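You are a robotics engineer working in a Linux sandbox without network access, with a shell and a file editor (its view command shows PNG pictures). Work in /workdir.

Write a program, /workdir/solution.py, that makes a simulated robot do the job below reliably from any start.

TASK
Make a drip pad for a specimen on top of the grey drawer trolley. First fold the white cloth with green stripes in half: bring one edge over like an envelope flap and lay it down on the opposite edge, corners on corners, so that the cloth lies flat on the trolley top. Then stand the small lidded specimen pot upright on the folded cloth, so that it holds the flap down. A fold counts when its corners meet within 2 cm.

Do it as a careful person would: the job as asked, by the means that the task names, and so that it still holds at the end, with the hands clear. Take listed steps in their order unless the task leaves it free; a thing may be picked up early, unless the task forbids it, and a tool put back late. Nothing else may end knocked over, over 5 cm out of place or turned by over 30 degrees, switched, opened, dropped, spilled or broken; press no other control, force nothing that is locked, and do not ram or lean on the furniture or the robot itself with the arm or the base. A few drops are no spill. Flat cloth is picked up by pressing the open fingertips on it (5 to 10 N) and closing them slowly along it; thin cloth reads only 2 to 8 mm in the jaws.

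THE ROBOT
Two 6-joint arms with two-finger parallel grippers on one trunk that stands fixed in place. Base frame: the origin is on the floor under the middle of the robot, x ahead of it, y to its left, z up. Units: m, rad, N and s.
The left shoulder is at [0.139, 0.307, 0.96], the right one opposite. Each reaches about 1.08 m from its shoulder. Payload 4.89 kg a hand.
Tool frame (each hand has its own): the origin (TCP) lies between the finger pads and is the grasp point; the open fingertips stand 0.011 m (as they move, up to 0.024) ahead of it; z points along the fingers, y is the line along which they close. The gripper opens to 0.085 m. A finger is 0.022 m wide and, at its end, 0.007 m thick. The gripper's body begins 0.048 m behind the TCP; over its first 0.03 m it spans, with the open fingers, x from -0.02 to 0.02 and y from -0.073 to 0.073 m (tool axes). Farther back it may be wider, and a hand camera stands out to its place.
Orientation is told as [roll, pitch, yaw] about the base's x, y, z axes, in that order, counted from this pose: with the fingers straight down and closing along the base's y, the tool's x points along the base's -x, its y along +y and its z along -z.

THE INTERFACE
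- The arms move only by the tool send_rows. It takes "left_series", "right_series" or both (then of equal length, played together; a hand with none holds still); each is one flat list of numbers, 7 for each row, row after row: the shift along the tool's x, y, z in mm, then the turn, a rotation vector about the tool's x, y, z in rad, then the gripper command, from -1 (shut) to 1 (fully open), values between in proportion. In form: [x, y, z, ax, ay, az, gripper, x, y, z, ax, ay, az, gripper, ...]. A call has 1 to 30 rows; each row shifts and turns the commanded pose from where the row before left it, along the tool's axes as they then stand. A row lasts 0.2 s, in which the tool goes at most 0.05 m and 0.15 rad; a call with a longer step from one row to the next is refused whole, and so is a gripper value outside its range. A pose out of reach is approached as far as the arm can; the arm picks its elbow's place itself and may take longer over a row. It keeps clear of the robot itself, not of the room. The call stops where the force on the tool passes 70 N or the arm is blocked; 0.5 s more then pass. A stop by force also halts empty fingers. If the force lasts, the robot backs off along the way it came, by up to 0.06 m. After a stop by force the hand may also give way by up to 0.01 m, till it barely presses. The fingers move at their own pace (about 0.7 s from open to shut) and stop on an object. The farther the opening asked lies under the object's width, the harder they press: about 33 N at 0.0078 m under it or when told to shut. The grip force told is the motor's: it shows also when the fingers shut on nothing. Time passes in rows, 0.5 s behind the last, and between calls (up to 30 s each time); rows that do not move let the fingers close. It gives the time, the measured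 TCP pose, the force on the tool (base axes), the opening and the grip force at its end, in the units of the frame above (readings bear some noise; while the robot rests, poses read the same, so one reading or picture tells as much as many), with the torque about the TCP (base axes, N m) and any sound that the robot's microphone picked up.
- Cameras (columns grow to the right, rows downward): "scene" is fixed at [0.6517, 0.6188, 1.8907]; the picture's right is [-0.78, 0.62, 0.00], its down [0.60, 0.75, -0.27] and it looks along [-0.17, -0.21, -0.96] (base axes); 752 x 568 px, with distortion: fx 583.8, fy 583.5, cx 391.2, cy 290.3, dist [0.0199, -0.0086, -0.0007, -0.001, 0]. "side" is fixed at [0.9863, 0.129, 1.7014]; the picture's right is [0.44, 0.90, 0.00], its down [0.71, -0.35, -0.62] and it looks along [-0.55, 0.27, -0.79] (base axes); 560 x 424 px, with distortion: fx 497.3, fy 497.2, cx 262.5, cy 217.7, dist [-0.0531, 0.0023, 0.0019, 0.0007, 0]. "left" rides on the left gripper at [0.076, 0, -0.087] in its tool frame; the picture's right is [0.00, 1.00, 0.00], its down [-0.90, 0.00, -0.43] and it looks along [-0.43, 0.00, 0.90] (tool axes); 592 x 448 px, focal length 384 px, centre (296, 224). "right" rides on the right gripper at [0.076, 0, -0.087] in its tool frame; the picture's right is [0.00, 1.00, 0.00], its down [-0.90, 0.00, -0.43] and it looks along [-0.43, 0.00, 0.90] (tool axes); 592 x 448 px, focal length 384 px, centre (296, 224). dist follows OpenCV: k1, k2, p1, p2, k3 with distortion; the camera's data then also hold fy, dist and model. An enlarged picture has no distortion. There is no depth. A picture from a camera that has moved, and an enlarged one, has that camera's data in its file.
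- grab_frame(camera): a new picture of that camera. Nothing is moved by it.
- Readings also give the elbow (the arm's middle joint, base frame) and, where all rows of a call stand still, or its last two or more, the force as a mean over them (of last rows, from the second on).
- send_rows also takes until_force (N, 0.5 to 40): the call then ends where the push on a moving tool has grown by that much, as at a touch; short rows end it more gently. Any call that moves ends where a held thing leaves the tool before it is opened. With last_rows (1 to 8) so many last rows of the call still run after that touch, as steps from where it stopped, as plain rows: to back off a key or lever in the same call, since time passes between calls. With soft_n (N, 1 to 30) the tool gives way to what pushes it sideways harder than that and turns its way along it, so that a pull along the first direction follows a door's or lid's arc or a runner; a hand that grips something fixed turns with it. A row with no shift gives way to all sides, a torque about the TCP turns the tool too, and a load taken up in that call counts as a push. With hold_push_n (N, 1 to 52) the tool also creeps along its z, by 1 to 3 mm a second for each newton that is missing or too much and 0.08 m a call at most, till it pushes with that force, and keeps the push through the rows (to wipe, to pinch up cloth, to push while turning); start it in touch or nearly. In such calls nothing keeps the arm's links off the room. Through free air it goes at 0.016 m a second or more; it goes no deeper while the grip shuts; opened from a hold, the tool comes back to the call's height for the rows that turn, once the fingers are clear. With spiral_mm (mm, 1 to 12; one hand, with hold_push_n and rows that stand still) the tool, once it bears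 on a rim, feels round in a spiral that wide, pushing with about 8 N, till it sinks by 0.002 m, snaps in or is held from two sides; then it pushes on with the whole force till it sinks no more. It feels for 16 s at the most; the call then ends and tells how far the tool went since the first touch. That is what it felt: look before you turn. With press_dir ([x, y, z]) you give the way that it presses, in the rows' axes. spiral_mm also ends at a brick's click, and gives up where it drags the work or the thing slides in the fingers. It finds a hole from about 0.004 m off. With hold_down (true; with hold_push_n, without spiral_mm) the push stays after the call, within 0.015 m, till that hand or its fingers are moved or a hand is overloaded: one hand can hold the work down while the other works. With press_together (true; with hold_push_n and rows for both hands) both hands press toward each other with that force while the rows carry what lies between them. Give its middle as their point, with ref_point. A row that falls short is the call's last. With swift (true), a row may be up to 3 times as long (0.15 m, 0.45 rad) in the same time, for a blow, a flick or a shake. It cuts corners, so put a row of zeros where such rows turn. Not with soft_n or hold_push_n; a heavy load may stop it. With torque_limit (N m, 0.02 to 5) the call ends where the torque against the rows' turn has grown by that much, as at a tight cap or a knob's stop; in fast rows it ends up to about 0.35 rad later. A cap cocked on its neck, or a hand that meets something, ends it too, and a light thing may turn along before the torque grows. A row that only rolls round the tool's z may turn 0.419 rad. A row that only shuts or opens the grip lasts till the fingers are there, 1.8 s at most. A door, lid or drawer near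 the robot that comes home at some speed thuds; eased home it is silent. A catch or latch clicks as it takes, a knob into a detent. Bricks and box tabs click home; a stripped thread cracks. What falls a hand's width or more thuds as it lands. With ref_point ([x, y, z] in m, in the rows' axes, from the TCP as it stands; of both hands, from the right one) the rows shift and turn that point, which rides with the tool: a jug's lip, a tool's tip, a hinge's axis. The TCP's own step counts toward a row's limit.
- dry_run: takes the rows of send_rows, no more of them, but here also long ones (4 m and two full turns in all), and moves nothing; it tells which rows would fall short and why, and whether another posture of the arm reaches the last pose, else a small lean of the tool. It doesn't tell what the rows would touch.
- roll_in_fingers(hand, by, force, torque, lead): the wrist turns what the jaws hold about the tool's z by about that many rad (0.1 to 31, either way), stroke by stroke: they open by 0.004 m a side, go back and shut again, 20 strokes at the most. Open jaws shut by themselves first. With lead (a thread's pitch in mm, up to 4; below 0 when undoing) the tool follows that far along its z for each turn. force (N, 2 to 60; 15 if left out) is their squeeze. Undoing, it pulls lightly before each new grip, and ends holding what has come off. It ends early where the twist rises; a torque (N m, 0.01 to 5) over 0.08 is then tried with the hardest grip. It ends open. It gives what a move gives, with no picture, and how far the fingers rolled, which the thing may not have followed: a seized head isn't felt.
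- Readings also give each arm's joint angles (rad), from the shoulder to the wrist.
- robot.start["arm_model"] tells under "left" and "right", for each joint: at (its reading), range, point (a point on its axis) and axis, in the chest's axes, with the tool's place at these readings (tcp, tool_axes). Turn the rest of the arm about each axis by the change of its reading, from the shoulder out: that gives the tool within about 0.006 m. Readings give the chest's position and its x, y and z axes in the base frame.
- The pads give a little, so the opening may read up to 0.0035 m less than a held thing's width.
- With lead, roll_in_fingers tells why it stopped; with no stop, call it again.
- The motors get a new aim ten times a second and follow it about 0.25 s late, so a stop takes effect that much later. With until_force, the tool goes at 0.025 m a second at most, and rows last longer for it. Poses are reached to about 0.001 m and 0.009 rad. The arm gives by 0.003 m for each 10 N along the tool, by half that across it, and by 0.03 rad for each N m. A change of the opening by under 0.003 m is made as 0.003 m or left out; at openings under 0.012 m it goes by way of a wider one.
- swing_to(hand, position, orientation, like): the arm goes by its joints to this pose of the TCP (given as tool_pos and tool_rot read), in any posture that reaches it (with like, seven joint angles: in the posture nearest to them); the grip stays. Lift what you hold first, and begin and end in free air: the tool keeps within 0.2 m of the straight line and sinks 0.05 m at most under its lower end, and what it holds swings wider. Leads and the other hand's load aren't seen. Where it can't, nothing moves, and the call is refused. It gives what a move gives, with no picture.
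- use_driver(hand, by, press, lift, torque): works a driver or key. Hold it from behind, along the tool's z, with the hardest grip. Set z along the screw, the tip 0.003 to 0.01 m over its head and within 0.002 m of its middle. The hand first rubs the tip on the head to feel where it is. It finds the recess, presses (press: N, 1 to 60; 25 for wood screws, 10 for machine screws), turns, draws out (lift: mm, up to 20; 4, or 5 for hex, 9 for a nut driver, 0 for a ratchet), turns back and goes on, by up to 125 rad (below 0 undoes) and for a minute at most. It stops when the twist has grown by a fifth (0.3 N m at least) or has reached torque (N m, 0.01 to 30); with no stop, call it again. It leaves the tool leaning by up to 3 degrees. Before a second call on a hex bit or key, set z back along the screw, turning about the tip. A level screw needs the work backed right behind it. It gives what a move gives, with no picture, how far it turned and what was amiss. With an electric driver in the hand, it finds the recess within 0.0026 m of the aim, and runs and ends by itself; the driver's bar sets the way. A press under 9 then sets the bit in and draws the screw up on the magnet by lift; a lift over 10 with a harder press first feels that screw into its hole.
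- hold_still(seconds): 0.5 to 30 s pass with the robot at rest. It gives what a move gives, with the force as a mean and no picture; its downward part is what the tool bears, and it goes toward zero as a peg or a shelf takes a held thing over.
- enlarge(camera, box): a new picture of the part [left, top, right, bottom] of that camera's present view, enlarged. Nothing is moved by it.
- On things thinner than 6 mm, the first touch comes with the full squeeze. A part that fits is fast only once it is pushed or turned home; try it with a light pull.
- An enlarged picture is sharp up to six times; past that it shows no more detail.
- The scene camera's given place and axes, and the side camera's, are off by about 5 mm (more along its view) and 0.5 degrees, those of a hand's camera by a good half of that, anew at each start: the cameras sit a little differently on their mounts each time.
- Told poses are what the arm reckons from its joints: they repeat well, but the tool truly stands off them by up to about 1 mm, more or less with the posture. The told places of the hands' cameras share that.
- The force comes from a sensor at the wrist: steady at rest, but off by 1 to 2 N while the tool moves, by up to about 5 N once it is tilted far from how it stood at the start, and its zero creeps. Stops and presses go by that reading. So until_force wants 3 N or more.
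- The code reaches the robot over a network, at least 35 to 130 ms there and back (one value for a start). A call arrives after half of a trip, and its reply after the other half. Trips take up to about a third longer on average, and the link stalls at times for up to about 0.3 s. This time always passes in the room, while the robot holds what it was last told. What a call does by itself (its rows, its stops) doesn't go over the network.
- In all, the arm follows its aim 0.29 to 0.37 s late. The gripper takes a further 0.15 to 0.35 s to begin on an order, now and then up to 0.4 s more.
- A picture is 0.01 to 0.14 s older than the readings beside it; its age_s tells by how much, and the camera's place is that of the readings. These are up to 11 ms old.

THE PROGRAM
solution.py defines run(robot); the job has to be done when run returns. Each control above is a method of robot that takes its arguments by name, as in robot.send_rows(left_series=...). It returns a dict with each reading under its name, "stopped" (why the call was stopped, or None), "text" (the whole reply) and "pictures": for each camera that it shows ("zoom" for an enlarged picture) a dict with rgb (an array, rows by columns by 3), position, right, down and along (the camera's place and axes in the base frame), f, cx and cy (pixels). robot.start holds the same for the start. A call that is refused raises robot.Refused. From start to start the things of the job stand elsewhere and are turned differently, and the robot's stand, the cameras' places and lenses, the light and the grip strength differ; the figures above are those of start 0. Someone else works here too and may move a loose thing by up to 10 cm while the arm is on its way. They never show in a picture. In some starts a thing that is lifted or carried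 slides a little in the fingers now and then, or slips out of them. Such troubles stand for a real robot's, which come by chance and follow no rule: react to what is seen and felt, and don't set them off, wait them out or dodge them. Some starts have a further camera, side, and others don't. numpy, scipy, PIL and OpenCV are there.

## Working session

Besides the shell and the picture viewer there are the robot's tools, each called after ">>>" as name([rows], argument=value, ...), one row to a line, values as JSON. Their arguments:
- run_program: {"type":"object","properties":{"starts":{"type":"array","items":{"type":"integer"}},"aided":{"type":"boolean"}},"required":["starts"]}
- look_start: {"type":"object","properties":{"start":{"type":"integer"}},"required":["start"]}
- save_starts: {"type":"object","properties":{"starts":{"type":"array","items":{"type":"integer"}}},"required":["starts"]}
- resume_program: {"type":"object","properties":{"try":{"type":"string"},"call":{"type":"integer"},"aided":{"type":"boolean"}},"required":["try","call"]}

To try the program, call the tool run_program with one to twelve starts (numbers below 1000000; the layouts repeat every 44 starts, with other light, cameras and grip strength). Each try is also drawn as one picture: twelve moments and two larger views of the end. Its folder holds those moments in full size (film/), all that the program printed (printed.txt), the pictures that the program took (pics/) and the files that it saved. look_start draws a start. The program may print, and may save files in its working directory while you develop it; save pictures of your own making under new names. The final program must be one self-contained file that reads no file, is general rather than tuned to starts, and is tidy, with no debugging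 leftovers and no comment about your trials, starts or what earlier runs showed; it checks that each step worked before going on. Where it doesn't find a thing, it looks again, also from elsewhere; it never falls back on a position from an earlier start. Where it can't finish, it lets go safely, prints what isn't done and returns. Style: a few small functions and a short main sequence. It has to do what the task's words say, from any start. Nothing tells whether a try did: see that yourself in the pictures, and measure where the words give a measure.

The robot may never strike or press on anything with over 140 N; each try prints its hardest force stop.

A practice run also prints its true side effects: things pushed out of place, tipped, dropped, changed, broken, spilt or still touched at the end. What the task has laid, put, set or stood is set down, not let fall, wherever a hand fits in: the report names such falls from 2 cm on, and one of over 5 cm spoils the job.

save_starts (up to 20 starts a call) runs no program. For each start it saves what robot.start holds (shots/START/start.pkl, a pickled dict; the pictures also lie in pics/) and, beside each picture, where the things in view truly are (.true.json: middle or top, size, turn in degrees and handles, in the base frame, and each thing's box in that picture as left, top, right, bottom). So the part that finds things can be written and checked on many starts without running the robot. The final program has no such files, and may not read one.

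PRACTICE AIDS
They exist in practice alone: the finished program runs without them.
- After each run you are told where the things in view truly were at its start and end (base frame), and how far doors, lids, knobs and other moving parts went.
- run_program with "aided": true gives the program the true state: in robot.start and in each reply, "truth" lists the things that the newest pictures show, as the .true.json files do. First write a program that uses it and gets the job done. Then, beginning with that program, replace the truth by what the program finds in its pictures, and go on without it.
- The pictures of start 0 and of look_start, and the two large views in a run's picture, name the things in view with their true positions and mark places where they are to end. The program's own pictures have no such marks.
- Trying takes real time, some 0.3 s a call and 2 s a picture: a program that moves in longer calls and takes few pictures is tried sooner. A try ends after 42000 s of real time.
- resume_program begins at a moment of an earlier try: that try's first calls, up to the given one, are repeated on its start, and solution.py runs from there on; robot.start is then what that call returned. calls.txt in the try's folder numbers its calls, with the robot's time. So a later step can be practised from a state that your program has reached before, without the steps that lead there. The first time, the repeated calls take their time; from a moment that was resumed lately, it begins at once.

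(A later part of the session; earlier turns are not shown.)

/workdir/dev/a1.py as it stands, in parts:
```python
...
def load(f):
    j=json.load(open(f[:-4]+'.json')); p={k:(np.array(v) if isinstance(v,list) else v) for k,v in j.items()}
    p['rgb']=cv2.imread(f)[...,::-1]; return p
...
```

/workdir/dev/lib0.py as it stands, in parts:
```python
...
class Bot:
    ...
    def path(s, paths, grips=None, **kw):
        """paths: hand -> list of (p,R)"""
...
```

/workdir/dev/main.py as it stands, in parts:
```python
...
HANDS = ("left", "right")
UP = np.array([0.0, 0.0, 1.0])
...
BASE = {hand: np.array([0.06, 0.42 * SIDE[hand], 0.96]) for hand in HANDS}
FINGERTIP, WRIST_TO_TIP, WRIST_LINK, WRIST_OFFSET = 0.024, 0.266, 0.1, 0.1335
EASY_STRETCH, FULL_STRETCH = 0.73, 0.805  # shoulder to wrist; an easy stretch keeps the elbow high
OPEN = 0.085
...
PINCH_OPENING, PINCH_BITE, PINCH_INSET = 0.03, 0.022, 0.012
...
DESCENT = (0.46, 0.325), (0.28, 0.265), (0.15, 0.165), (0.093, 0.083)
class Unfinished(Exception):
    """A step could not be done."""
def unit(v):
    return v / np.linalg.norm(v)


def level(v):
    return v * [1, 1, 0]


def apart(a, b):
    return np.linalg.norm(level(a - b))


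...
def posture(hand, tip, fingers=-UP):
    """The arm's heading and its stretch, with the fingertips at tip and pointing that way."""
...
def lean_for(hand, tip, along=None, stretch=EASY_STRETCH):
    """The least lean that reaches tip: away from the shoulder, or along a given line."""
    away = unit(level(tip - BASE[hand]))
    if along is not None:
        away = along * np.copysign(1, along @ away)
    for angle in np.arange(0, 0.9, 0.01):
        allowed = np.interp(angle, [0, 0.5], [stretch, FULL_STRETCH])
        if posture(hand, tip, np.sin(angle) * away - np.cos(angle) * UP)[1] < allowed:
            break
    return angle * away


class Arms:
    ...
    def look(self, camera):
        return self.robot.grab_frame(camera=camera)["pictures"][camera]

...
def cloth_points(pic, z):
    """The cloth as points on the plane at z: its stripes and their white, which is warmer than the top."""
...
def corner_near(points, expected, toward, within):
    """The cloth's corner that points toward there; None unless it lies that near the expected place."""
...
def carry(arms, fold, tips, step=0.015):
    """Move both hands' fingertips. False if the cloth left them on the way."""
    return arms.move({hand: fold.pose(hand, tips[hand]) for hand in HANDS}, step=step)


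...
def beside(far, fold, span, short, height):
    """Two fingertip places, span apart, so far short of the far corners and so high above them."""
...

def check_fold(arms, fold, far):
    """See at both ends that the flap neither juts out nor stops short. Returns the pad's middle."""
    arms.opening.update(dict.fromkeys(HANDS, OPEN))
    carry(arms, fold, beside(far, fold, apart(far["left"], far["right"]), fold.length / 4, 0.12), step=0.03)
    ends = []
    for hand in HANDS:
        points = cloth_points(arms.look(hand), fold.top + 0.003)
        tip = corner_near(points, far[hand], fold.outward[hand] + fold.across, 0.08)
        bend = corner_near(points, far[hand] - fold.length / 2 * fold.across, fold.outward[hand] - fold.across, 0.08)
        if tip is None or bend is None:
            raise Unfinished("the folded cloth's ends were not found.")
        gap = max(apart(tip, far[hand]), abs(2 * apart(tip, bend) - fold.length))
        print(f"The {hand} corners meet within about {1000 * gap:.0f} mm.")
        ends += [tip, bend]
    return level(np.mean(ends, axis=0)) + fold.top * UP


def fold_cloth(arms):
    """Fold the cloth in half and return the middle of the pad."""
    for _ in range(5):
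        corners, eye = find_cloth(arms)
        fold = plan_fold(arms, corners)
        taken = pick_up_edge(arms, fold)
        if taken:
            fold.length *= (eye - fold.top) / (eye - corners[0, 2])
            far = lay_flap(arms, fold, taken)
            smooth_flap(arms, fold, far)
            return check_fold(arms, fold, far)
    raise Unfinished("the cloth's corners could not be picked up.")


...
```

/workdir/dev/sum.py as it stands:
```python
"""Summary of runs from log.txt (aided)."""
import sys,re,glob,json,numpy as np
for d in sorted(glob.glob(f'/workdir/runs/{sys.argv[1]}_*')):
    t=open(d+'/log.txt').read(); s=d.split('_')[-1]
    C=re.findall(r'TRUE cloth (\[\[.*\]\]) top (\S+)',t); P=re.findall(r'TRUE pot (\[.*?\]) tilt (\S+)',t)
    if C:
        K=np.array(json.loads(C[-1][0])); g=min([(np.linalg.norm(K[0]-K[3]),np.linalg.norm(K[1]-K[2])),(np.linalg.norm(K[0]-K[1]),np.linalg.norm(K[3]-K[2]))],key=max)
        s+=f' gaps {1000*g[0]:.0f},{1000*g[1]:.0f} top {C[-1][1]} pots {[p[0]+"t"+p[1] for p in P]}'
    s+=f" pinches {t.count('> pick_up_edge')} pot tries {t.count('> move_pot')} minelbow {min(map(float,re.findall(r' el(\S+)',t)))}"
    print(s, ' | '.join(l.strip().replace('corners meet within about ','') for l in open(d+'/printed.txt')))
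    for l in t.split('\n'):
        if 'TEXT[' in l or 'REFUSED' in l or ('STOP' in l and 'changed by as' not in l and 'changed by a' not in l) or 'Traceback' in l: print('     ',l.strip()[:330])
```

View /workdir/dev/m.png

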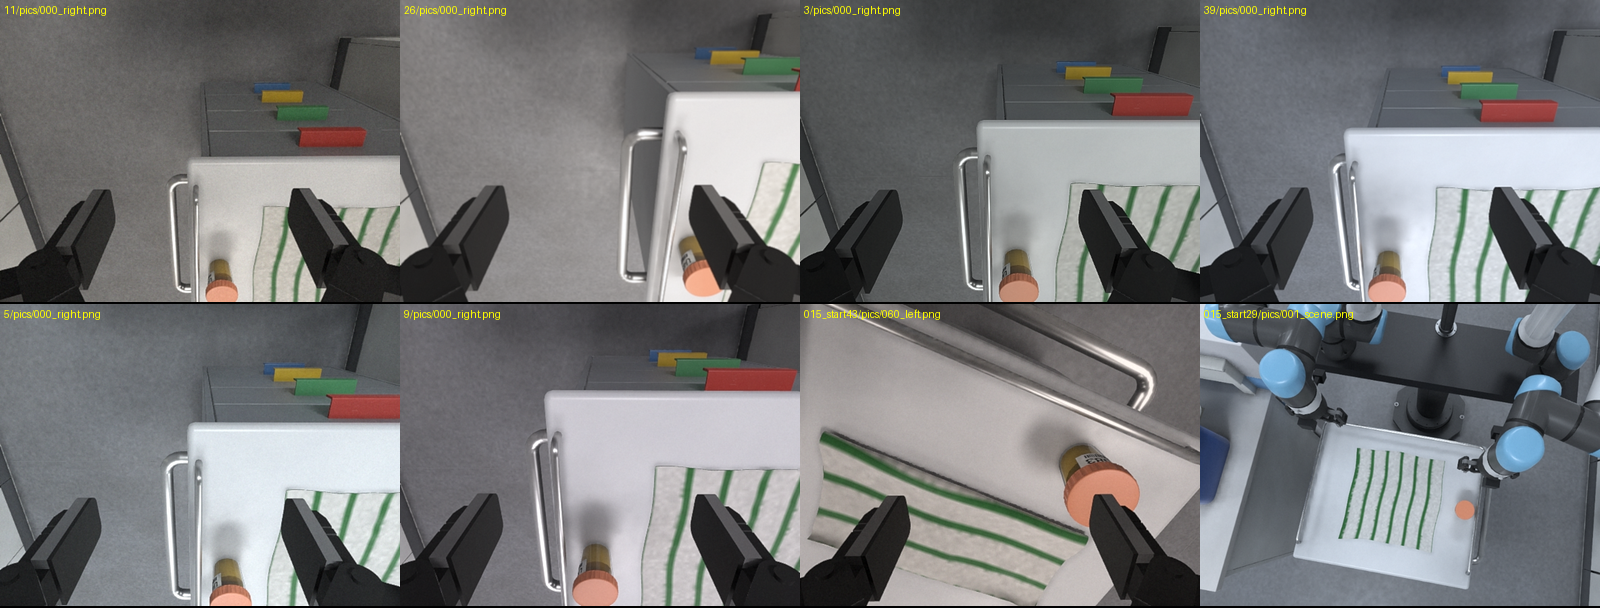

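```bash
cd /workdir && cat > dev/e1.py <<'E'
import sys; sys.path.insert(0,'dev')
from main import *
np.set_printoptions(precision=3,suppress=True)
def elbow(hand,tip,lean):
    a=np.linalg.norm(lean); fingers=(np.sin(a)*unit(lean) if a else 0)-np.cos(a)*UP
    h,s=posture(hand,tip,fingers)
    w=tip-WRIST_TO_TIP*fingers-BASE[hand]-WRIST_LINK*unit(np.cross(fingers,np.cross(UP,h)))
    el=np.arctan2(w[2],w@h)+np.arccos((0.425**2+s*s-0.392**2)/(2*0.425*s))
    return BASE[hand]+0.425*(np.cos(el)*h+np.sin(el)*UP), s, BASE[hand][2]+w[2]
for tip in ([0.949,-0.259,0.93],[0.943,-0.267,0.938],[0.928,-0.264,0.922],[0.96,-0.263,0.921]):
  tip=np.array(tip); away=unit(level(tip-BASE['right']))
  for d in (10,13,16,20,24,28):
    print(tip,d,*elbow('right',tip,np.radians(d)*away))
E
python3 dev/e1.py; python3 - <<'E'
import json
for t in json.load(open('/workdir/shots/23/pics/000_scene.true.json'))['things']: print({k:v for k,v in t.items() if k in('name','centre','top','size','yaw')})
E
```

```text
[ 0.949 -0.259  0.93 ] 10 [ 0.417 -0.412  1.191] 0.7785144838829935 1.1747996173761572
[ 0.949 -0.259  0.93 ] 13 [ 0.406 -0.413  1.207] 0.7640580130043442 1.1669566892925491
[ 0.949 -0.259  0.93 ] 16 [ 0.396 -0.414  1.22 ] 0.7498564812629964 1.158463867107096
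[ 0.949 -0.259  0.93 ] 20 [ 0.385 -0.415  1.234] 0.7314124537147861 1.1461676759621005
[ 0.949 -0.259  0.93 ] 24 [ 0.376 -0.417  1.244] 0.7136552190515913 1.132812815148175
[ 0.949 -0.259  0.93 ] 28 [ 0.37  -0.418  1.251] 0.6967280033749653 1.1184615984695097
[ 0.943 -0.267  0.938] 10 [ 0.409 -0.415  1.202] 0.7736756497945837 1.1828031898156275
[ 0.943 -0.267  0.938] 13 [ 0.398 -0.416  1.217] 0.759166020014236 1.1749614498336567
[ 0.943 -0.267  0.938] 16 [ 0.389 -0.417  1.229] 0.7448996449371416 1.166469835665049
[ 0.943 -0.267  0.938] 20 [ 0.378 -0.418  1.242] 0.7263503995385227 1.154175245221388
[ 0.943 -0.267  0.938] 24 [ 0.369 -0.42   1.252] 0.7084659749879665 1.1408219162510622
[ 0.943 -0.267  0.938] 28 [ 0.362 -0.421  1.259] 0.6913893277781189 1.1264720948370073
[ 0.928 -0.264  0.922] 10 [ 0.398 -0.414  1.218] 0.7553301544656724 1.1668104341104746
[ 0.928 -0.264  0.922] 13 [ 0.388 -0.415  1.23 ] 0.7408737535765945 1.1589711098188353
[ 0.928 -0.264  0.922] 16 [ 0.38  -0.416  1.24 ] 0.7266744781410466 1.1504819552483119
[ 0.928 -0.264  0.922] 20 [ 0.37  -0.417  1.251] 0.7082379317749469 1.1381906297012303
[ 0.928 -0.264  0.922] 24 [ 0.362 -0.419  1.259] 0.6904950124284275 1.124840432330938
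[ 0.928 -0.264  0.922] 28 [ 0.356 -0.42   1.265] 0.6735912903236289 1.1104934711285939
[ 0.96  -0.263  0.921] 10 [ 0.427 -0.413  1.175] 0.7859704402557551 1.1657948123997695
[ 0.96  -0.263  0.921] 13 [ 0.415 -0.414  1.193] 0.7715792238890794 1.1579502896402945
[ 0.96  -0.263  0.921] 16 [ 0.406 -0.415  1.207] 0.7574565051132186 1.149455847814138
[ 0.96  -0.263  0.921] 20 [ 0.395 -0.417  1.222] 0.7391392068453905 1.1371575135117018
[ 0.96  -0.263  0.921] 24 [ 0.386 -0.418  1.233] 0.7215338615719067 1.1238006054050749
[ 0.96  -0.263  0.921] 28 [ 0.379 -0.419  1.24 ] 0.704783748527347 1.109447527974047
{'name': 'cleaning cloth', 'centre': [0.934, -0.124, 0.916]}
{'name': 'sample trolley top', 'top': [0.935, -0.125, 0.915], 'size': [0.522, 0.41], 'yaw': 90.0}
{'name': 'urine pot', 'centre': [0.937, 0.1, 0.949], 'size': [0.058, 0.058, 0.069], 'yaw': 180.0}
```

```bash
cd /workdir && python3 - <<'E'
s=open('dev/main.py').read()
s=s.replace("EASY_STRETCH, FULL_STRETCH = 0.73, 0.805","EASY_STRETCH, FULL_STRETCH = 0.725, 0.805")
s=s.replace("allowed = np.interp(angle, [0, 0.5], [stretch, FULL_STRETCH])","allowed = np.interp(angle, [0.4, 0.55], [stretch, FULL_STRETCH])")
old=s[s.index("def check_fold("):s.index("def fold_cloth(")]
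new='''def check_fold(arms, fold, far):
    """Draw back and see at both ends that the flap neither juts out nor stops short. Returns the pad's middle."""
    arms.opening.update(dict.fromkeys(HANDS, OPEN))
    carry(arms, fold, beside(far, fold, apart(*far.values()) - 2 * PINCH_INSET, *fold.length * np.array(DESCENT[0])), step=0.03)
    ends = []
    for hand in HANDS:
        points = cloth_points(arms.look(hand), fold.top + 0.003)
        tip = corner_near(points, far[hand], fold.outward[hand] + fold.across, 0.08)
        bend = corner_near(points, far[hand] - fold.length / 2 * fold.across, fold.outward[hand] - fold.across, 0.08)
        if tip is None or bend is None:
            raise Unfinished("the folded cloth's ends were not found.")
        gap = max(apart(tip, far[hand]), abs(2 * apart(tip, bend) - fold.length))
        print(f"The {hand} corners meet within about {1000 * gap:.0f} mm.")
        ends += [tip, bend]
    return level(np.mean(ends, axis=0)) + fold.top * UP


'''
s=s.replace(old,new)
open('dev/main.py','w').write(s)
E
cat dev/main.py dev/dbg.py > solution.py
```

```text
(no output)
```

>>> run_program(starts=[23,18,17,6], aided=true)

```text
start 23: the program ran to its end; ended at 93 s after 67 calls; force stops 0; side effects: none; picture: runs/016_start23/film.png
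truly, at the start (base frame, m): cleaning cloth middle [0.934, -0.124, 0.916], its own corners [[1.095, -0.277, 0.917], [1.086, 0.025, 0.918], [0.783, 0.023, 0.917], [0.791, -0.28, 0.917]], 100% lying open; sample trolley top top [0.935, -0.125, 0.915], turned 90.0 degrees; urine pot middle [0.937, 0.1, 0.949], turned 180.0 degrees
truly, at the end (base frame, m): cleaning cloth middle [0.87, -0.124, 0.917], its own corners [[0.942, -0.281, 0.917], [0.942, 0.022, 0.917], [0.944, 0.025, 0.926], [0.94, -0.274, 0.926]], 53% lying open; sample trolley top top [0.935, -0.125, 0.915], turned 90.0 degrees; urine pot middle [0.87, -0.127, 0.951], turned 178.0 degrees
truly, parts that move: top sample trolley drawer slides from 0 (shut) to 355 (open) mm: 0 at the start, 0 to 0 on the way, 0 at the end; second sample trolley drawer slides from 0 (shut) to 355 (open) mm: 0 at the start, 0 to 0 on the way, 0 at the end
The left corners meet within about 17 mm.
The right corners meet within about 11 mm.
The pot stands on the folded cloth.

start 18: the program ran to its end; ended at 246 s after 155 calls; force stops 0; side effects: none; picture: runs/016_start18/film.png
truly, at the start (base frame, m): cleaning cloth middle [0.477, -0.672, 0.916], its own corners [[0.472, -0.45, 0.917], [0.264, -0.67, 0.918], [0.48, -0.883, 0.917], [0.688, -0.663, 0.917]], 100% lying open; sample trolley top top [0.478, -0.671, 0.915], turned -135.0 degrees; urine pot middle [0.317, -0.829, 0.949], turned -45.0 degrees; top sample trolley drawer middle [0.402, -0.596, 0.783], slid to 0.0 (shut 0.0, open 0.355)
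truly, at the end (base frame, m): cleaning cloth middle [0.528, -0.63, 0.918], its own corners [[0.36, -0.571, 0.917], [0.371, -0.591, 0.917], [0.613, -0.774, 0.917], [0.584, -0.775, 0.924]], 53% lying open; sample trolley top top [0.478, -0.671, 0.915], turned -135.0 degrees; urine pot middle [0.529, -0.626, 0.951], turned -51.0 degrees
truly, parts that move: top sample trolley drawer slides from 0 (shut) to 355 (open) mm: 0 at the start, 0 to 0 on the way, 0 at the end; second sample trolley drawer slides from 0 (shut) to 355 (open) mm: 0 at the start, 0 to 0 on the way, 0 at the end
The left corners meet within about 29 mm.
The right corners meet within about 20 mm.
The pot stands on the folded cloth.

start 17: the program ran to its end; ended at 80 s after 57 calls; force stops 0; side effects: none; picture: runs/016_start17/film.png
truly, at the start (base frame, m): cleaning cloth middle [0.906, 0.024, 0.916], its own corners [[0.745, 0.177, 0.917], [0.754, -0.125, 0.918], [1.057, -0.123, 0.917], [1.049, 0.179, 0.917]], 100% lying open; sample trolley top top [0.905, 0.025, 0.915], turned -90.0 degrees; urine pot middle [0.903, -0.2, 0.949], turned 0.0 degrees; top sample trolley drawer middle [0.799, 0.025, 0.783], slid to 0.0 (shut 0.0, open 0.355)
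truly, at the end (base frame, m): cleaning cloth middle [0.837, 0.02, 0.917], its own corners [[0.911, 0.169, 0.925], [0.907, -0.124, 0.918], [0.915, -0.128, 0.917], [0.909, 0.174, 0.917]], 53% lying open; sample trolley top top [0.905, 0.025, 0.915], turned -90.0 degrees; urine pot middle [0.839, 0.022, 0.951], turned 1.0 degrees; cool box lid middle [0.699, 0.67, 1.175], turned to -0.0 degrees (shut 0.0, open 105.0)
truly, parts that move: top sample trolley drawer slides from 0 (shut) to 355 (open) mm: 0 at the start, 0 to 0 on the way, 0 at the end; second sample trolley drawer slides from 0 (shut) to 355 (open) mm: 0 at the start, 0 to 0 on the way, 0 at the end; cool box lid turns from 0 (shut) to 105 (open) degrees: -0 at the start, -0 to -0 on the way, -0 at the end
The left corners meet within about 13 mm.
The right corners meet within about 5 mm.
The pot stands on the folded cloth.

start 6: the program ran to its end; ended at 88 s after 57 calls; force stops 0; side effects: none; picture: runs/016_start6/film.png
truly, at the start (base frame, m): cleaning cloth middle [0.921, 0.024, 0.916], its own corners [[0.76, 0.177, 0.917], [0.769, -0.125, 0.918], [1.072, -0.123, 0.917], [1.064, 0.179, 0.917]], 100% lying open; sample trolley top top [0.92, 0.025, 0.915], turned -90.0 degrees; urine pot middle [0.918, -0.2, 0.949], turned 0.0 degrees
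truly, at the end (base frame, m): cleaning cloth middle [0.848, 0.02, 0.917], its own corners [[0.922, 0.174, 0.925], [0.927, -0.123, 0.917], [0.92, -0.128, 0.916], [0.911, 0.175, 0.916]], 52% lying open; sample trolley top top [0.92, 0.025, 0.915], turned -90.0 degrees; urine pot middle [0.853, 0.022, 0.951], turned 2.0 degrees
truly, parts that move: top sample trolley drawer slides from 0 (shut) to 355 (open) mm: 0 at the start, 0 to 0 on the way, 0 at the end; second sample trolley drawer slides from 0 (shut) to 355 (open) mm: 0 at the start, 0 to 0 on the way, 0 at the end
The left corners meet within about 14 mm.
The right corners meet within about 8 mm.
The pot stands on the folded cloth.
```

```bash
cd /workdir && python3 dev/sum.py 016 | cut -c1-300; grep -v "corner_near\|pinch_spot\|grab_frame" runs/016_start18/log.txt | cut -c1-200 | head -130
```

```text
start17 gaps 10,9 top 0.928 pots ['[0.903, -0.2, 0.949]t0', '[0.839, 0.022, 0.951]t0'] pinches 1 pot tries 1 minelbow 1.21 The left 13 mm. | The right 5 mm. | The pot stands on the folded cloth.
start18 gaps 23,30 top 0.929 pots ['[0.317, -0.829, 0.949]t0', '[0.316, -0.832, 0.949]t0', '[0.415, -0.737, 0.949]t0', '[0.414, -0.736, 0.949]t0', '[0.438, -0.709, 0.949]t0', '[0.529, -0.626, 0.951]t0'] pinches 3 pot tries 5 minelbow 1.09 The left 29 mm. | The right 20 mm. | The pot stands on the fo
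      #106 t=170.5  R [ 0.314 -0.829  0.993] ln0 F[ 1. -0. -0.] w46.7 el1.39 STOP stopped in row 4 (right hand): the held thing left the tool; the comma
      #117 t=188.7  R [ 0.437 -0.711  0.992] ln0 F[ 0. -0.  0.] w50.0 el1.39 STOP stopped in row 15 (right hand): the held thing left the tool; the comm
      #127 t=203.4  R [ 0.413 -0.737  0.994] ln0 F[ 0. -0. -0.] w46.7 el1.39 STOP stopped in row 4 (right hand): the held thing left the tool; the comma
      #138 t=219.7  R [ 0.455 -0.693  0.993] ln0 F[0. 0. 0.] w50.0 el1.39 STOP stopped in row 6 (right hand): the held thing left the tool; the comma
start23 gaps 12,10 top 0.928 pots ['[0.937, 0.1, 0.949]t0', '[0.936, 0.099, 0.949]t0', '[0.87, -0.127, 0.951]t0'] pinches 1 pot tries 2 minelbow 1.17 The left 17 mm. | The right 11 mm. | The pot stands on the folded cloth.
      #50 t=65.2  L [0.937 0.101 0.991] ln26 F[ 1. -1.  1.] w46.8 el1.23 STOP stopped in row 4 (left hand): the held thing left the tool; the comman
start6 gaps 14,9 top 0.931 pots ['[0.918, -0.2, 0.949]t0', '[0.853, 0.022, 0.951]t0'] pinches 1 pot tries 1 minelbow 1.21 The left 14 mm. | The right 8 mm. | The pot stands on the folded cloth.
      TRUE cloth [[0.472, -0.45, 0.917], [0.264, -0.67, 0.918], [0.48, -0.883, 0.917], [0.688, -0.663, 0.917]] top 0.918 open 1.0
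      TRUE pot [0.317, -0.829, 0.949] tilt 0 
> fold_cloth
  > find_cloth
    < outline () = [[ 0.247 -0.664  0.9  ] [ 0.467 -0.878  0.9  ] [ 0.679 -0.649  0.9  ] [ 0.504 -0.485  0.9  ]]
    #2 t=3.3  L [0.419 0.33  1.199] ln0 F[ 0. -0.  0.] w85.1 el1.36
    #3 t=5.4  R [ 0.36 -0.6   1.24] ln11 F[-0.  0.  0.] w85.1 el1.34
    < plane_height (<pic>) = 0.9140
    < outline () = [[ 0.27  -0.673  0.914] [ 0.481 -0.882  0.914] [ 0.691 -0.667  0.914] [ 0.477 -0.456  0.914]]
  < find_cloth  = ([[ 0.27  -0.673  0.914] [ 0.481 -0.882  0.914] [ 0.691 -0.667  0.914] [ 0.477 -0.456  0.914]], 1.3340)
  > plan_fold
    #5 dry every row is in reach
  < plan_fold  = corners {l:[ 0.477 -0.456  0.914], r:[ 0.691 -0.667  0.914]} across [-0.701 -0.713  0.   ] len 0.300 shear -0.0032 draw 0.150 cost 1.99 in ['right']
  > pick_up_edge
    > touch_corners
      #6 t=12.5  L [ 0.486 -0.464  1.015] ln30 F[-1.  1.  1.] w29.6 el1.19 R [ 0.682 -0.659  1.014] ln0 F[0. 0. 0.] w30.0 el1.35
      #9 t=14.7  L [ 0.477 -0.466  0.958] ln23 F[-0.  0.  1.] w29.6 el1.14 R [ 0.675 -0.664  0.959] ln0 F[0. 0. 0.] w30.0 el1.35
      #10 t=17.4 until_force=3 L [ 0.477 -0.466  0.92 ] ln23 F[-1.  0.  2.] w29.6 el1.14 R [ 0.675 -0.664  0.92 ] ln0 F[ 0. -0. -0.] w30.0 el1.34 STOP stopped in row 10 (left hand): the force on the t
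              TRUE cloth [[0.472, -0.45, 0.918], [0.264, -0.67, 0.918], [0.48, -0.883, 0.917], [0.688, -0.663, 0.917]] top 0.918 open 1.0
      #13 t=20.0  L [ 0.477 -0.466  0.931] ln23 F[-1.  1.  0.] w29.6 el1.14 R [ 0.676 -0.664  0.932] ln0 F[0. 0. 0.] w30.0 el1.34
      #14 t=21.0  L [ 0.473 -0.462  0.933] ln21 F[-0.  1.  0.] w29.6 el1.13 R [ 0.67  -0.659  0.933] ln0 F[ 0. -0.  0.] w30.0 el1.35
      #15 t=22.7 until_force=3 L [ 0.472 -0.462  0.919] ln21 F[-1.  1.  2.] w29.6 el1.13 R [ 0.67  -0.659  0.92 ] ln0 F[0. 0. 0.] w30.0 el1.34 STOP stopped in row 5 (left hand): the force on the tool 
              TRUE cloth [[0.472, -0.45, 0.917], [0.264, -0.67, 0.918], [0.48, -0.883, 0.917], [0.688, -0.663, 0.917]] top 0.918 open 1.0
    < touch_corners  = True
    #18 t=24.9 hold_push_n=7 L [ 0.473 -0.462  0.919] ln21 F[-1.  1.  5.] w29.6 el1.13 R [ 0.67  -0.659  0.915] ln0 F[-1.  1.  8.] w30.4 el1.34
    #19 t=33.1 hold_push_n=7 L [ 0.473 -0.463  0.919] ln21 F[-1.  1.  7.] w1.1 el1.13 R [ 0.67  -0.659  0.916] ln1 F[-0. -0.  6.] w2.5 el1.34
    #20 t=34.9  L [ 0.466 -0.47   0.955] ln28 F[-1.  1.  1.] w1.1 el1.18 R [ 0.663 -0.666  0.952] ln0 F[ 0. -0.  0.] w2.5 el1.35
    #21 t=36.3  L [ 0.473 -0.463  0.925] ln28 F[-1.  1.  1.] w1.1 el1.18 R [ 0.67  -0.659  0.923] ln0 F[ 0. -0.  0.] w2.5 el1.34
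    #22 t=37.6  L [ 0.473 -0.463  0.925] ln28 F[-1.  1.  1.] w30.4 el1.18 R [ 0.67  -0.659  0.923] ln0 F[-0. -0.  0.] w30.4 el1.34
    #23 t=39.2  L [ 0.472 -0.463  1.025] ln30 F[-1.  1.  0.] w30.4 el1.20 R [ 0.67  -0.659  1.022] ln0 F[-0.  0.  0.] w30.4 el1.36
  < pick_up_edge  = None
  > find_cloth
          TRUE cloth [[0.473, -0.451, 0.921], [0.275, -0.675, 0.918], [0.498, -0.881, 0.917], [0.689, -0.663, 0.917]] top 0.925 open 1.0
    < outline () = [[ 0.42  -0.821  0.9  ] [ 0.486 -0.876  0.9  ] [ 0.64  -0.705  0.9  ] [ 0.543 -0.636  0.9  ]]
    #25 t=44.5  L [0.42  0.33  1.198] ln0 F[-0.  0.  0.] w85.1 el1.36
    #26 t=47.5  R [ 0.342 -0.629  1.24 ] ln20 F[-0. -0.  1.] w30.4 el1.31
    < plane_height (<pic>) = 0.9060
    < outline () = [[ 0.296 -0.694  0.906] [ 0.505 -0.886  0.906] [ 0.707 -0.67   0.906] [ 0.484 -0.454  0.906]]
  < find_cloth  = ([[ 0.296 -0.694  0.906] [ 0.505 -0.886  0.906] [ 0.707 -0.67   0.906] [ 0.484 -0.454  0.906]], 1.3186)
  > plan_fold
    #28 dry every row is in reach
  < plan_fold  = corners {l:[ 0.484 -0.454  0.906], r:[ 0.707 -0.67   0.906]} across [-0.695 -0.719 -0.   ] len 0.300 shear -0.0182 draw 0.150 cost 1.99 in ['right']
  > pick_up_edge
    > touch_corners
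      #29 t=53.7  L [ 0.494 -0.462  1.004] ln30 F[-1.  1.  0.] w30.4 el1.18 R [ 0.699 -0.662  1.005] ln0 F[-0. -0.  1.] w30.4 el1.34
      #32 t=55.8  L [ 0.484 -0.474  0.952] ln26 F[-0.  1.  1.] w30.4 el1.13 R [ 0.679 -0.668  0.951] ln0 F[ 0. -0.  0.] w30.4 el1.34
      #33 t=58.1 until_force=3 L [ 0.485 -0.474  0.921] ln26 F[-1.  1.  2.] w30.4 el1.13 R [ 0.679 -0.668  0.92 ] ln0 F[ 0. -1.  0.] w30.4 el1.34 STOP stopped in row 8 (left hand): the force on the to
      #36 t=59.8  L [ 0.485 -0.474  0.933] ln26 F[-1.  0.  0.] w30.4 el1.13 R [ 0.679 -0.668  0.932] ln0 F[ 0. -0. -0.] w30.4 el1.34
      #37 t=60.8  L [ 0.478 -0.466  0.933] ln22 F[-0. -0.  0.] w30.4 el1.13 R [ 0.675 -0.664  0.933] ln0 F[0. 0. 0.] w30.4 el1.34
      #38 t=62.4 until_force=3 L [ 0.478 -0.465  0.92 ] ln22 F[-1.  1.  2.] w30.4 el1.13 R [ 0.675 -0.664  0.919] ln0 F[ 0. -0.  0.] w30.4 el1.34 STOP stopped in row 5 (left hand): the force on the to
              TRUE cloth [[0.474, -0.451, 0.921], [0.275, -0.675, 0.918], [0.498, -0.881, 0.917], [0.689, -0.663, 0.916]] top 0.925 open 1.0
    < touch_corners  = True
    #41 t=64.7 hold_push_n=7 L [ 0.479 -0.466  0.92 ] ln22 F[-1.  1.  4.] w30.4 el1.13 R [ 0.675 -0.664  0.915] ln0 F[-1.  1. 10.] w30.8 el1.34
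    #42 t=71.7 hold_push_n=7 L [ 0.479 -0.467  0.92 ] ln23 F[-1.  0.  7.] w0.0 el1.12 R [ 0.675 -0.664  0.916] ln0 F[-1.  0.  6.] w2.9 el1.34
    #43 t=73.5  L [ 0.473 -0.474  0.954] ln29 F[-1.  1.  0.] w0.0 el1.17 R [ 0.668 -0.671  0.954] ln0 F[-0. -1.  0.] w2.9 el1.35
    #44 t=74.9  L [ 0.479 -0.467  0.927] ln28 F[-1.  1.  1.] w0.0 el1.17 R [ 0.674 -0.664  0.922] ln0 F[-0. -0.  1.] w2.9 el1.34
    #45 t=76.4  L [ 0.479 -0.467  0.927] ln28 F[-1.  1.  1.] w30.0 el1.17 R [ 0.674 -0.664  0.922] ln0 F[ 0. -0.  1.] w30.0 el1.34
    #46 t=78.0  L [ 0.48  -0.467  1.026] ln30 F[-1.  1.  0.] w30.0 el1.19 R [ 0.675 -0.664  1.022] ln0 F[-0. -0.  0.] w30.0 el1.35
  < pick_up_edge  = None
  > find_cloth
          TRUE cloth [[0.488, -0.449, 0.925], [0.289, -0.663, 0.918], [0.508, -0.873, 0.917], [0.697, -0.662, 0.916]] top 0.925 open 1.0
    < outline () = [[ 0.43  -0.822  0.9  ] [ 0.536 -0.883  0.9  ] [ 0.69  -0.712  0.9  ] [ 0.546 -0.644  0.9  ]]
    #48 t=83.3  L [0.415 0.33  1.195] ln0 F[0. 0. 0.] w85.1 el1.36
    #49 t=86.1  R [ 0.346 -0.621  1.241] ln22 F[-1. -0.  1.] w30.0 el1.31
    < plane_height (<pic>) = 0.9060
    < outline () = [[ 0.316 -0.688  0.906] [ 0.516 -0.878  0.906] [ 0.713 -0.668  0.906] [ 0.503 -0.45   0.906]]
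  < find_cloth  = ([[ 0.316 -0.688  0.906] [ 0.516 -0.878  0.906] [ 0.713 -0.668  0.906] [ 0.503 -0.45   0.906]], 1.3151)
  > plan_fold
    #51 dry every row is in reach
  < plan_fold  = corners {l:[ 0.503 -0.45   0.906], r:[ 0.713 -0.668  0.906]} across [-0.719 -0.695  0.   ] len 0.294 shear -0.0272 draw 0.147 cost 2.00 in ['right']
  > pick_up_edge
    > touch_corners
      #52 t=93.1  L [ 0.514 -0.458  1.008] ln30 F[-1.  1.  1.] w30.0 el1.18 R [ 0.705 -0.659  1.005] ln0 F[-0. -0.  0.] w30.0 el1.34
      #55 t=96.2  L [ 0.496 -0.472  0.951] ln26 F[-0.  1.  1.] w30.0 el1.12 R [ 0.688 -0.667  0.952] ln0 F[ 0. -0.  0.] w30.0 el1.34
      #56 t=98.5 until_force=3 L [ 0.496 -0.471  0.921] ln26 F[-1.  1.  3.] w30.0 el1.13 R [ 0.688 -0.667  0.921] ln0 F[ 0. -0.  0.] w30.0 el1.34 STOP stopped in row 8 (left hand): the force on the to
              TRUE cloth [[0.488, -0.449, 0.925], [0.289, -0.663, 0.918], [0.508, -0.873, 0.917], [0.698, -0.661, 0.916]] top 0.925 open 1.0
      #59 t=100.3  L [ 0.496 -0.472  0.933] ln26 F[-1.  1.  1.] w30.0 el1.13 R [ 0.687 -0.667  0.933] ln0 F[-0. -0.  0.] w30.0 el1.34
      #60 t=101.3  L [ 0.488 -0.461  0.934] ln22 F[-0.  0.  0.] w30.0 el1.13 R [ 0.682 -0.662  0.934] ln0 F[ 0. -1.  0.] w30.0 el1.34
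      #61 t=103.1 until_force=3 L [ 0.488 -0.46   0.919] ln22 F[-1.  1.  2.] w30.0 el1.13 R [ 0.682 -0.661  0.917] ln0 F[ 0. -0.  1.] w30.0 el1.34 STOP stopped in row 6 (left hand): the force on the t
      #64 t=104.9  L [ 0.488 -0.46   0.93 ] ln22 F[-1.  1.  1.] w30.0 el1.13 R [ 0.682 -0.661  0.93 ] ln0 F[ 0. -0. -0.] w30.0 el1.34
      #65 t=105.8  L [ 0.493 -0.465  0.93 ] ln23 F[-1.  0.  1.] w30.0 el1.12 R [ 0.685 -0.664  0.93 ] ln0 F[ 0. -0.  0.] w30.0 el1.34
      #66 t=107.3 until_force=3 L [ 0.493 -0.465  0.92 ] ln23 F[-1.  1.  2.] w30.0 el1.12 R [ 0.685 -0.664  0.919] ln0 F[ 0. -0.  0.] w30.0 el1.34 STOP stopped in row 4 (left hand): the force on the t
    < touch_corners  = True
    #69 t=109.5 hold_push_n=7 L [ 0.494 -0.465  0.92 ] ln23 F[-1.  0.  5.] w30.0 el1.12 R [ 0.685 -0.664  0.915] ln0 F[-1.  0. 10.] w30.4 el1.34
    #70 t=120.9 hold_push_n=7 L [ 0.494 -0.466  0.921] ln23 F[-0.  0.  7.] w3.2 el1.12 R [ 0.685 -0.664  0.916] ln1 F[-0.  0.  6.] w2.9 el1.34
    #71 t=122.9  L [ 0.487 -0.473  0.957] ln29 F[-1.  1.  0.] w3.2 el1.17 R [ 0.677 -0.671  0.953] ln0 F[-0. -0.  0.] w2.9 el1.34
  < pick_up_edge  = {l:[ 0.494 -0.466  0.921], r:[ 0.685 -0.664  0.916]}
  > lay_flap
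    #72 t=124.8  L [ 0.538 -0.423  1.039] ln30 F[-1.  1.  1.] w3.2 el1.21 R [ 0.729 -0.622  1.035] ln0 F[-0. -0. -0.] w2.9 el1.34
    #73 t=126.8  L [ 0.5   -0.471  1.013] ln31 F[-1.  1.  1.] w3.2 el1.17 R [ 0.692 -0.67   1.012] ln1 F[ 0. -0.  0.] w2.9 el1.35
          TRUE cloth [[0.492, -0.458, 1.014], [0.393, -0.564, 0.918], [0.606, -0.78, 0.917], [0.697, -0.675, 1.013]] top 1.022 open 0.6
    #76 t=129.5  L [ 0.449 -0.504  0.995] ln31 F[-1.  1.  1.] w3.2 el1.15 R [ 0.643 -0.699  0.995] ln0 F[0. 0. 0.] w2.9 el1.36
          TRUE cloth [[0.44, -0.492, 0.997], [0.393, -0.564, 0.918], [0.606, -0.78, 0.917], [0.649, -0.704, 0.996]] top 1.005 open 0.52
    #79 t=131.7  L [ 0.421 -0.532  0.967] ln32 F[-2.  1.  2.] w3.2 el1.13 R [ 0.616 -0.726  0.967] ln0 F[1. 0. 0.] w2.9 el1.36
          TRUE cloth [[0.413, -0.519, 0.968], [0.393, -0.564, 0.918], [0.606, -0.78, 0.917], [0.622, -0.731, 0.968]] top 0.976 open 0.49
    #82 t=133.8  L [ 0.409 -0.541  0.943] ln31 F[-1.  1.  1.] w3.2 el1.11 R [ 0.604 -0.738  0.943] ln0 F[0. 0. 1.] w2.9 el1.36
          TRUE cloth [[0.401, -0.528, 0.946], [0.389, -0.567, 0.918], [0.607, -0.779, 0.917], [0.609, -0.743, 0.944]] top 0.953 open 0.49
    #85 t=135.7  L [ 0.402 -0.549  0.932] ln32 F[-1.  1.  2.] w3.2 el1.10 R [ 0.598 -0.741  0.933] ln0 F[ 0. -0.  0.] w2.9 el1.36
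    #86 t=137.1  L [ 0.402 -0.549  0.932] ln32 F[-1.  0.  1.] w16.0 el1.10 R [ 0.598 -0.741  0.933] ln0 F[ 0. -0.  0.] w16.0 el1.36
    #87 t=138.5  L [ 0.387 -0.564  0.94 ] ln35 F[-1.  1.  1.] w16.0 el1.10 R [ 0.584 -0.758  0.941] ln0 F[ 0.  0. -0.] w16.0 el1.36
    #88 t=140.1  L [ 0.387 -0.564  0.969] ln36 F[-2.  0.  1.] w16.0 el1.11 R [ 0.585 -0.756  0.97 ] ln0 F[ 0.  0. -0.] w16.0 el1.36
  < lay_flap  = {l:[ 0.39  -0.567  0.92 ], r:[ 0.604 -0.777  0.92 ]}
  > smooth_flap
    #89 t=141.6  L [ 0.415 -0.536  0.96 ] ln32 F[-1.  0.  2.] w0.0 el1.12 R [ 0.612 -0.728  0.959] ln0 F[-0.  0.  0.] w0.0 el1.36
    #90 t=143.0  L [ 0.411 -0.539  0.933] ln32 F[-1.  1.  1.] w0.0 el1.12 R [ 0.609 -0.732  0.931] ln0 F[0. 0. 0.] w0.0 el1.35
    #91 t=144.6  L [ 0.398 -0.554  0.924] ln33 F[-1.  1.  1.] w0.0 el1.10 R [ 0.594 -0.746  0.925] ln0 F[ 1. -0.  0.] w0.0 el1.36
    #92 t=146.6  L [ 0.376 -0.575  0.923] ln36 F[-1.  1.  1.] w0.0 el1.09 R [ 0.572 -0.77   0.924] ln0 F[0. 0. 0.] w0.0 el1.36
    #93 t=147.7  L [ 0.374 -0.576  0.96 ] ln39 F[-1.  1.  1.] w0.0 el1.11 R [ 0.572 -0.77   0.96 ] ln0 F[ 0. -0. -0.] w0.0 el1.36
  < smooth_flap  = None
  > check_fold
    #94 t=150.6  L [ 0.478 -0.471  1.012] ln30 F[-1.  1.  2.] w84.7 el1.19 R [ 0.676 -0.663  1.012] ln0 F[ 0. -0.  0.] w85.1 el1.35
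          TRUE cloth [[0.36, -0.571, 0.917], [0.371, -0.591, 0.917], [0.613, -0.774, 0.917], [0.583, -0.775, 0.925]] top 0.929 open 0.53
  < check_fold  = [ 0.525 -0.625  0.92 ]
< fold_cloth  = [ 0.525 -0.625  0.92 ]
> stand_pot
  > find_pot
    < pot_in (0.9196) = [ 0.307 -0.823  0.92 ]
  < find_pot  = [ 0.307 -0.823  0.92 ]
  > move_pot
    #98 t=157.3  L [0.42  0.33  1.217] ln0 F[-0.  0.  0.] w84.7 el1.36
    #99 t=158.3  R [ 0.676 -0.664  1.049] ln0 F[ 0. -0.  0.] w85.1 el1.35
    > grip_pot
      #100 t=161.3  R [ 0.307 -0.823  1.041] ln0 F[ 0. -0.  0.] w85.1 el1.38
      < pot_in (0.9196) = [ 0.314 -0.829  0.92 ]
      #102 t=162.4  R [ 0.315 -0.829  1.042] ln0 F[ 0. -0.  0.] w85.1 el1.38
      < pot_in (0.9196) = [ 0.315 -0.829  0.92 ]
      #104 t=166.3 until_force=5 R [ 0.314 -0.829  0.968] ln0 F[1. 0. 0.] w85.1 el1.38
      #105 t=168.8  R [ 0.314 -0.829  0.968] ln0 F[ 1. -0.  1.] w58.0 el1.38
    < grip_pot  = True
    #106 t=170.5  R [ 0.314 -0.829  0.993] ln0 F[ 1. -0. -0.] w46.7 el1.39 STOP stopped in row 4 (right hand): the held thing left the tool; the comma
```

```bash
cd /workdir && sed -n '/> stand_pot/,$p' runs/016_start18/log.txt | grep -v "grab_frame\|grip_pot\|move_pot"| cut -c1-170; sed -n '/> stand_pot/,$p' runs/016_start23/log.txt | grep -v "grab_frame\|grip_pot\|move_pot"| cut -c1-170; grep -n "" runs/016_start18/calls.txt | sed -n 104,110p | cut -c1-600
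```

```text
> stand_pot
  > find_pot
    < pot_in (0.9196) = [ 0.307 -0.823  0.92 ]
  < find_pot  = [ 0.307 -0.823  0.92 ]
    #98 t=157.3  L [0.42  0.33  1.217] ln0 F[-0.  0.  0.] w84.7 el1.36
    #99 t=158.3  R [ 0.676 -0.664  1.049] ln0 F[ 0. -0.  0.] w85.1 el1.35
      #100 t=161.3  R [ 0.307 -0.823  1.041] ln0 F[ 0. -0.  0.] w85.1 el1.38
      < pot_in (0.9196) = [ 0.314 -0.829  0.92 ]
      #102 t=162.4  R [ 0.315 -0.829  1.042] ln0 F[ 0. -0.  0.] w85.1 el1.38
      < pot_in (0.9196) = [ 0.315 -0.829  0.92 ]
      #104 t=166.3 until_force=5 R [ 0.314 -0.829  0.968] ln0 F[1. 0. 0.] w85.1 el1.38
      #105 t=168.8  R [ 0.314 -0.829  0.968] ln0 F[ 1. -0.  1.] w58.0 el1.38
    #106 t=170.5  R [ 0.314 -0.829  0.993] ln0 F[ 1. -0. -0.] w46.7 el1.39 STOP stopped in row 4 (right hand): the held thing left the tool; the comma
    #107 t=171.9  R [ 0.314 -0.829  0.993] ln0 F[ 0. -0.  0.] w84.7 el1.39
    #108 t=173.9  R [ 0.315 -0.829  1.072] ln0 F[ 0. -0. -0.] w84.7 el1.38
        TRUE pot [0.316, -0.832, 0.949] tilt 0 
  < pot_in (0.9196) = [ 0.315 -0.833  0.92 ]
    #110 t=175.0  L [0.42  0.33  1.219] ln0 F[0. 0. 0.] w84.7 el1.37
    #111 t=176.0  R [ 0.315 -0.829  1.072] ln0 F[ 0. -0. -0.] w84.7 el1.38
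      #112 t=177.0  R [ 0.314 -0.833  1.042] ln0 F[ 0. -0.  0.] w84.7 el1.38
      < pot_in (0.9196) = [ 0.314 -0.833  0.92 ]
      #114 t=180.9 until_force=5 R [ 0.314 -0.834  0.969] ln0 F[0. 0. 0.] w84.7 el1.39
      #115 t=183.4  R [ 0.314 -0.834  0.969] ln0 F[0. 0. 0.] w57.6 el1.39
    #116 t=185.0  R [ 0.314 -0.834  0.993] ln0 F[ 0. -0. -1.] w57.6 el1.39
    #117 t=188.7  R [ 0.437 -0.711  0.992] ln0 F[ 0. -0.  0.] w50.0 el1.39 STOP stopped in row 15 (right hand): the held thing left the tool; the comm
    #118 t=189.8  R [ 0.437 -0.711  0.992] ln0 F[ 0. -0.  0.] w84.7 el1.39
    #119 t=191.8  R [ 0.437 -0.711  1.072] ln0 F[ 0.  0. -0.] w84.7 el1.38
        TRUE pot [0.415, -0.737, 0.949] tilt 0 
  < pot_in (0.9196) = [ 0.415 -0.736  0.92 ]
    #121 t=193.0  L [0.42 0.33 1.22] ln0 F[-0. -0.  0.] w84.7 el1.37
    #122 t=193.9  R [ 0.437 -0.711  1.072] ln0 F[ 0.  0. -0.] w84.7 el1.38
      #123 t=195.1  R [ 0.415 -0.736  1.042] ln0 F[0. 0. 1.] w84.7 el1.38
      < pot_in (0.9196) = [ 0.413 -0.737  0.92 ]
      #125 t=199.0 until_force=5 R [ 0.413 -0.737  0.968] ln0 F[ 0. -0.  0.] w84.7 el1.39
      #126 t=201.7  R [ 0.413 -0.737  0.968] ln0 F[0. 0. 0.] w57.2 el1.39
    #127 t=203.4  R [ 0.413 -0.737  0.994] ln0 F[ 0. -0. -0.] w46.7 el1.39 STOP stopped in row 4 (right hand): the held thing left the tool; the comma
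    #128 t=204.8  R [ 0.413 -0.737  0.994] ln0 F[0. 0. 0.] w85.1 el1.39
    #129 t=206.8  R [ 0.413 -0.737  1.074] ln0 F[ 0.  0. -0.] w85.1 el1.38
        TRUE pot [0.414, -0.736, 0.949] tilt 0 
  < pot_in (0.9196) = [ 0.413 -0.737  0.92 ]
    #131 t=207.9  L [0.42 0.33 1.22] ln0 F[ 0. -0.  1.] w84.7 el1.37
    #132 t=208.9  R [ 0.413 -0.736  1.073] ln0 F[ 0. -0. -0.] w85.1 el1.38
      #133 t=209.9  R [ 0.413 -0.736  1.041] ln0 F[-0.  0.  1.] w85.1 el1.38
      < pot_in (0.9196) = [ 0.412 -0.736  0.92 ]
      #135 t=213.8 until_force=5 R [ 0.411 -0.736  0.968] ln0 F[ 0. -0.  1.] w85.1 el1.39
      #136 t=216.4  R [ 0.411 -0.736  0.969] ln0 F[ 1. -0.  1.] w57.2 el1.39
    #137 t=218.0  R [ 0.411 -0.736  0.993] ln0 F[-0.  0. -1.] w57.2 el1.39
    #138 t=219.7  R [ 0.455 -0.693  0.993] ln0 F[0. 0. 0.] w50.0 el1.39 STOP stopped in row 6 (right hand): the held thing left the tool; the comma
    #139 t=221.3  R [ 0.456 -0.693  0.993] ln0 F[ 0. -0.  0.] w85.1 el1.39
    #140 t=223.3  R [ 0.456 -0.692  1.072] ln0 F[0. 0. 0.] w85.1 el1.38
        TRUE pot [0.438, -0.709, 0.949] tilt 0 
  < pot_in (0.9196) = [ 0.437 -0.708  0.92 ]
    #142 t=224.4  L [0.42 0.33 1.22] ln0 F[ 0. -0.  0.] w84.7 el1.37
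    #143 t=225.4  R [ 0.456 -0.692  1.072] ln0 F[0. 0. 0.] w85.1 el1.38
      #144 t=226.4  R [ 0.438 -0.708  1.043] ln0 F[ 0. -0.  1.] w85.1 el1.38
      < pot_in (0.9196) = [ 0.436 -0.709  0.92 ]
      #146 t=230.5 until_force=5 R [ 0.435 -0.71   0.967] ln0 F[0. 0. 1.] w85.1 el1.39
      #147 t=232.9  R [ 0.436 -0.71   0.967] ln0 F[ 0. -0.  1.] w57.2 el1.39
    #148 t=234.5  R [ 0.435 -0.71   0.991] ln0 F[ 0. -0. -0.] w57.2 el1.38
    #149 t=237.5  R [ 0.526 -0.624  0.991] ln0 F[ 0. -0. -0.] w57.2 el1.38
    #150 t=239.8 until_force=3 R [ 0.526 -0.625  0.974] ln0 F[1. 0. 2.] w57.2 el1.38 STOP stopped in row 8 (right hand): the force on the tool changed by as muc
    #151 t=241.3  R [ 0.526 -0.625  0.974] ln0 F[0. 0. 1.] w85.1 el1.38
    #152 t=243.3  R [ 0.526 -0.624  1.053] ln0 F[ 0. -0.  0.] w85.1 el1.39
        TRUE cloth [[0.36, -0.571, 0.917], [0.371, -0.591, 0.917], [0.613, -0.774, 0.917], [0.584, -0.775, 0.924]] top 0.929 open 0.53
        TRUE pot [0.529, -0.626, 0.951] tilt 0 
  < pot_in (0.9196) = [ 0.527 -0.627  0.92 ]
< stand_pot  = None
#154 t=246.1  L [0.42 0.33 1.22] ln0 F[-0. -0.  1.] w84.7 el1.37 R [ 0.419 -0.33   1.219] ln0 F[ 1. -0.  0.] w85.1 el1.36
> stand_pot
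  > find_pot
    < pot_in (0.9173) = [0.934 0.096 0.917]
  < find_pot  = [0.934 0.096 0.917]
    #42 t=53.2  R [ 0.42  -0.328  1.217] ln0 F[-0.  0. -0.] w85.3 el1.36
    #43 t=54.0  L [0.792 0.007 1.047] ln15 F[ 0. -1.  1.] w85.3 el1.29
      #44 t=56.3  L [0.909 0.113 1.032] ln26 F[ 1. -1.  2.] w85.3 el1.27
      < pot_in (0.9173) = [0.937 0.1   0.917]
      #46 t=57.3  L [0.911 0.117 1.032] ln26 F[ 0. -2.  2.] w85.3 el1.26
      < pot_in (0.9173) = [0.937 0.1   0.917]
      #48 t=61.1 until_force=5 L [0.937 0.1   0.966] ln26 F[ 0. -1.  2.] w85.3 el1.23
      #49 t=63.7  L [0.937 0.1   0.966] ln26 F[ 0. -1.  4.] w58.0 el1.23
    #50 t=65.2  L [0.937 0.101 0.991] ln26 F[ 1. -1.  1.] w46.8 el1.23 STOP stopped in row 4 (left hand): the held thing left the tool; the comman
    #51 t=66.3  L [0.937 0.101 0.991] ln26 F[ 1. -1.  1.] w85.3 el1.23
    #52 t=68.2  L [0.907 0.121 1.062] ln26 F[ 2. -1.  2.] w85.3 el1.27
        TRUE pot [0.936, 0.099, 0.949] tilt 0 
  < pot_in (0.9173) = [0.936 0.1   0.917]
    #54 t=69.2  R [ 0.42  -0.33   1.217] ln0 F[-1.  0. -0.] w85.3 el1.36
    #55 t=70.0  L [0.907 0.12  1.062] ln26 F[ 2. -1.  2.] w85.3 el1.27
      #56 t=70.9  L [0.911 0.117 1.032] ln26 F[ 0. -1.  2.] w85.3 el1.26
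      < pot_in (0.9173) = [0.937 0.1   0.917]
      #58 t=74.7 until_force=5 L [0.937 0.1   0.965] ln27 F[ 0. -1.  2.] w85.3 el1.23
      #59 t=77.0  L [0.937 0.1   0.965] ln27 F[ 0. -1.  2.] w58.0 el1.23
    #60 t=78.5  L [0.937 0.1   0.99 ] ln27 F[ 0. -1. -0.] w58.0 el1.23
    #61 t=83.3  L [ 0.87  -0.127  0.99 ] ln27 F[ 1. -1.  2.] w58.0 el1.18
    #62 t=86.0 until_force=3 L [ 0.87  -0.128  0.967] ln27 F[ 1. -1.  3.] w58.0 el1.17 STOP stopped in row 11 (left hand): the force on the tool changed by as muc
    #63 t=87.3  L [ 0.87  -0.128  0.967] ln27 F[ 1. -1.  2.] w85.3 el1.17
    #64 t=89.2  L [ 0.84  -0.107  1.038] ln27 F[ 2. -1.  2.] w85.3 el1.23
        TRUE pot [0.87, -0.127, 0.951] tilt 0 
  < pot_in (0.9173) = [ 0.873 -0.128  0.917]
< stand_pot  = None
#66 t=93.1  L [0.421 0.33  1.219] ln0 F[-0. -0. -0.] w85.3 el1.37 R [ 0.42  -0.33   1.217] ln0 F[-1. -0.  1.] w85.3 el1.36
104:104 166.3 s send_rows
105:105 168.8 s send_rows
106:106 170.5 s send_rows
107:107 171.9 s send_rows
108:108 173.9 s send_rows
109:109 174.0 s grab_frame
110:110 175.0 s send_rows
```

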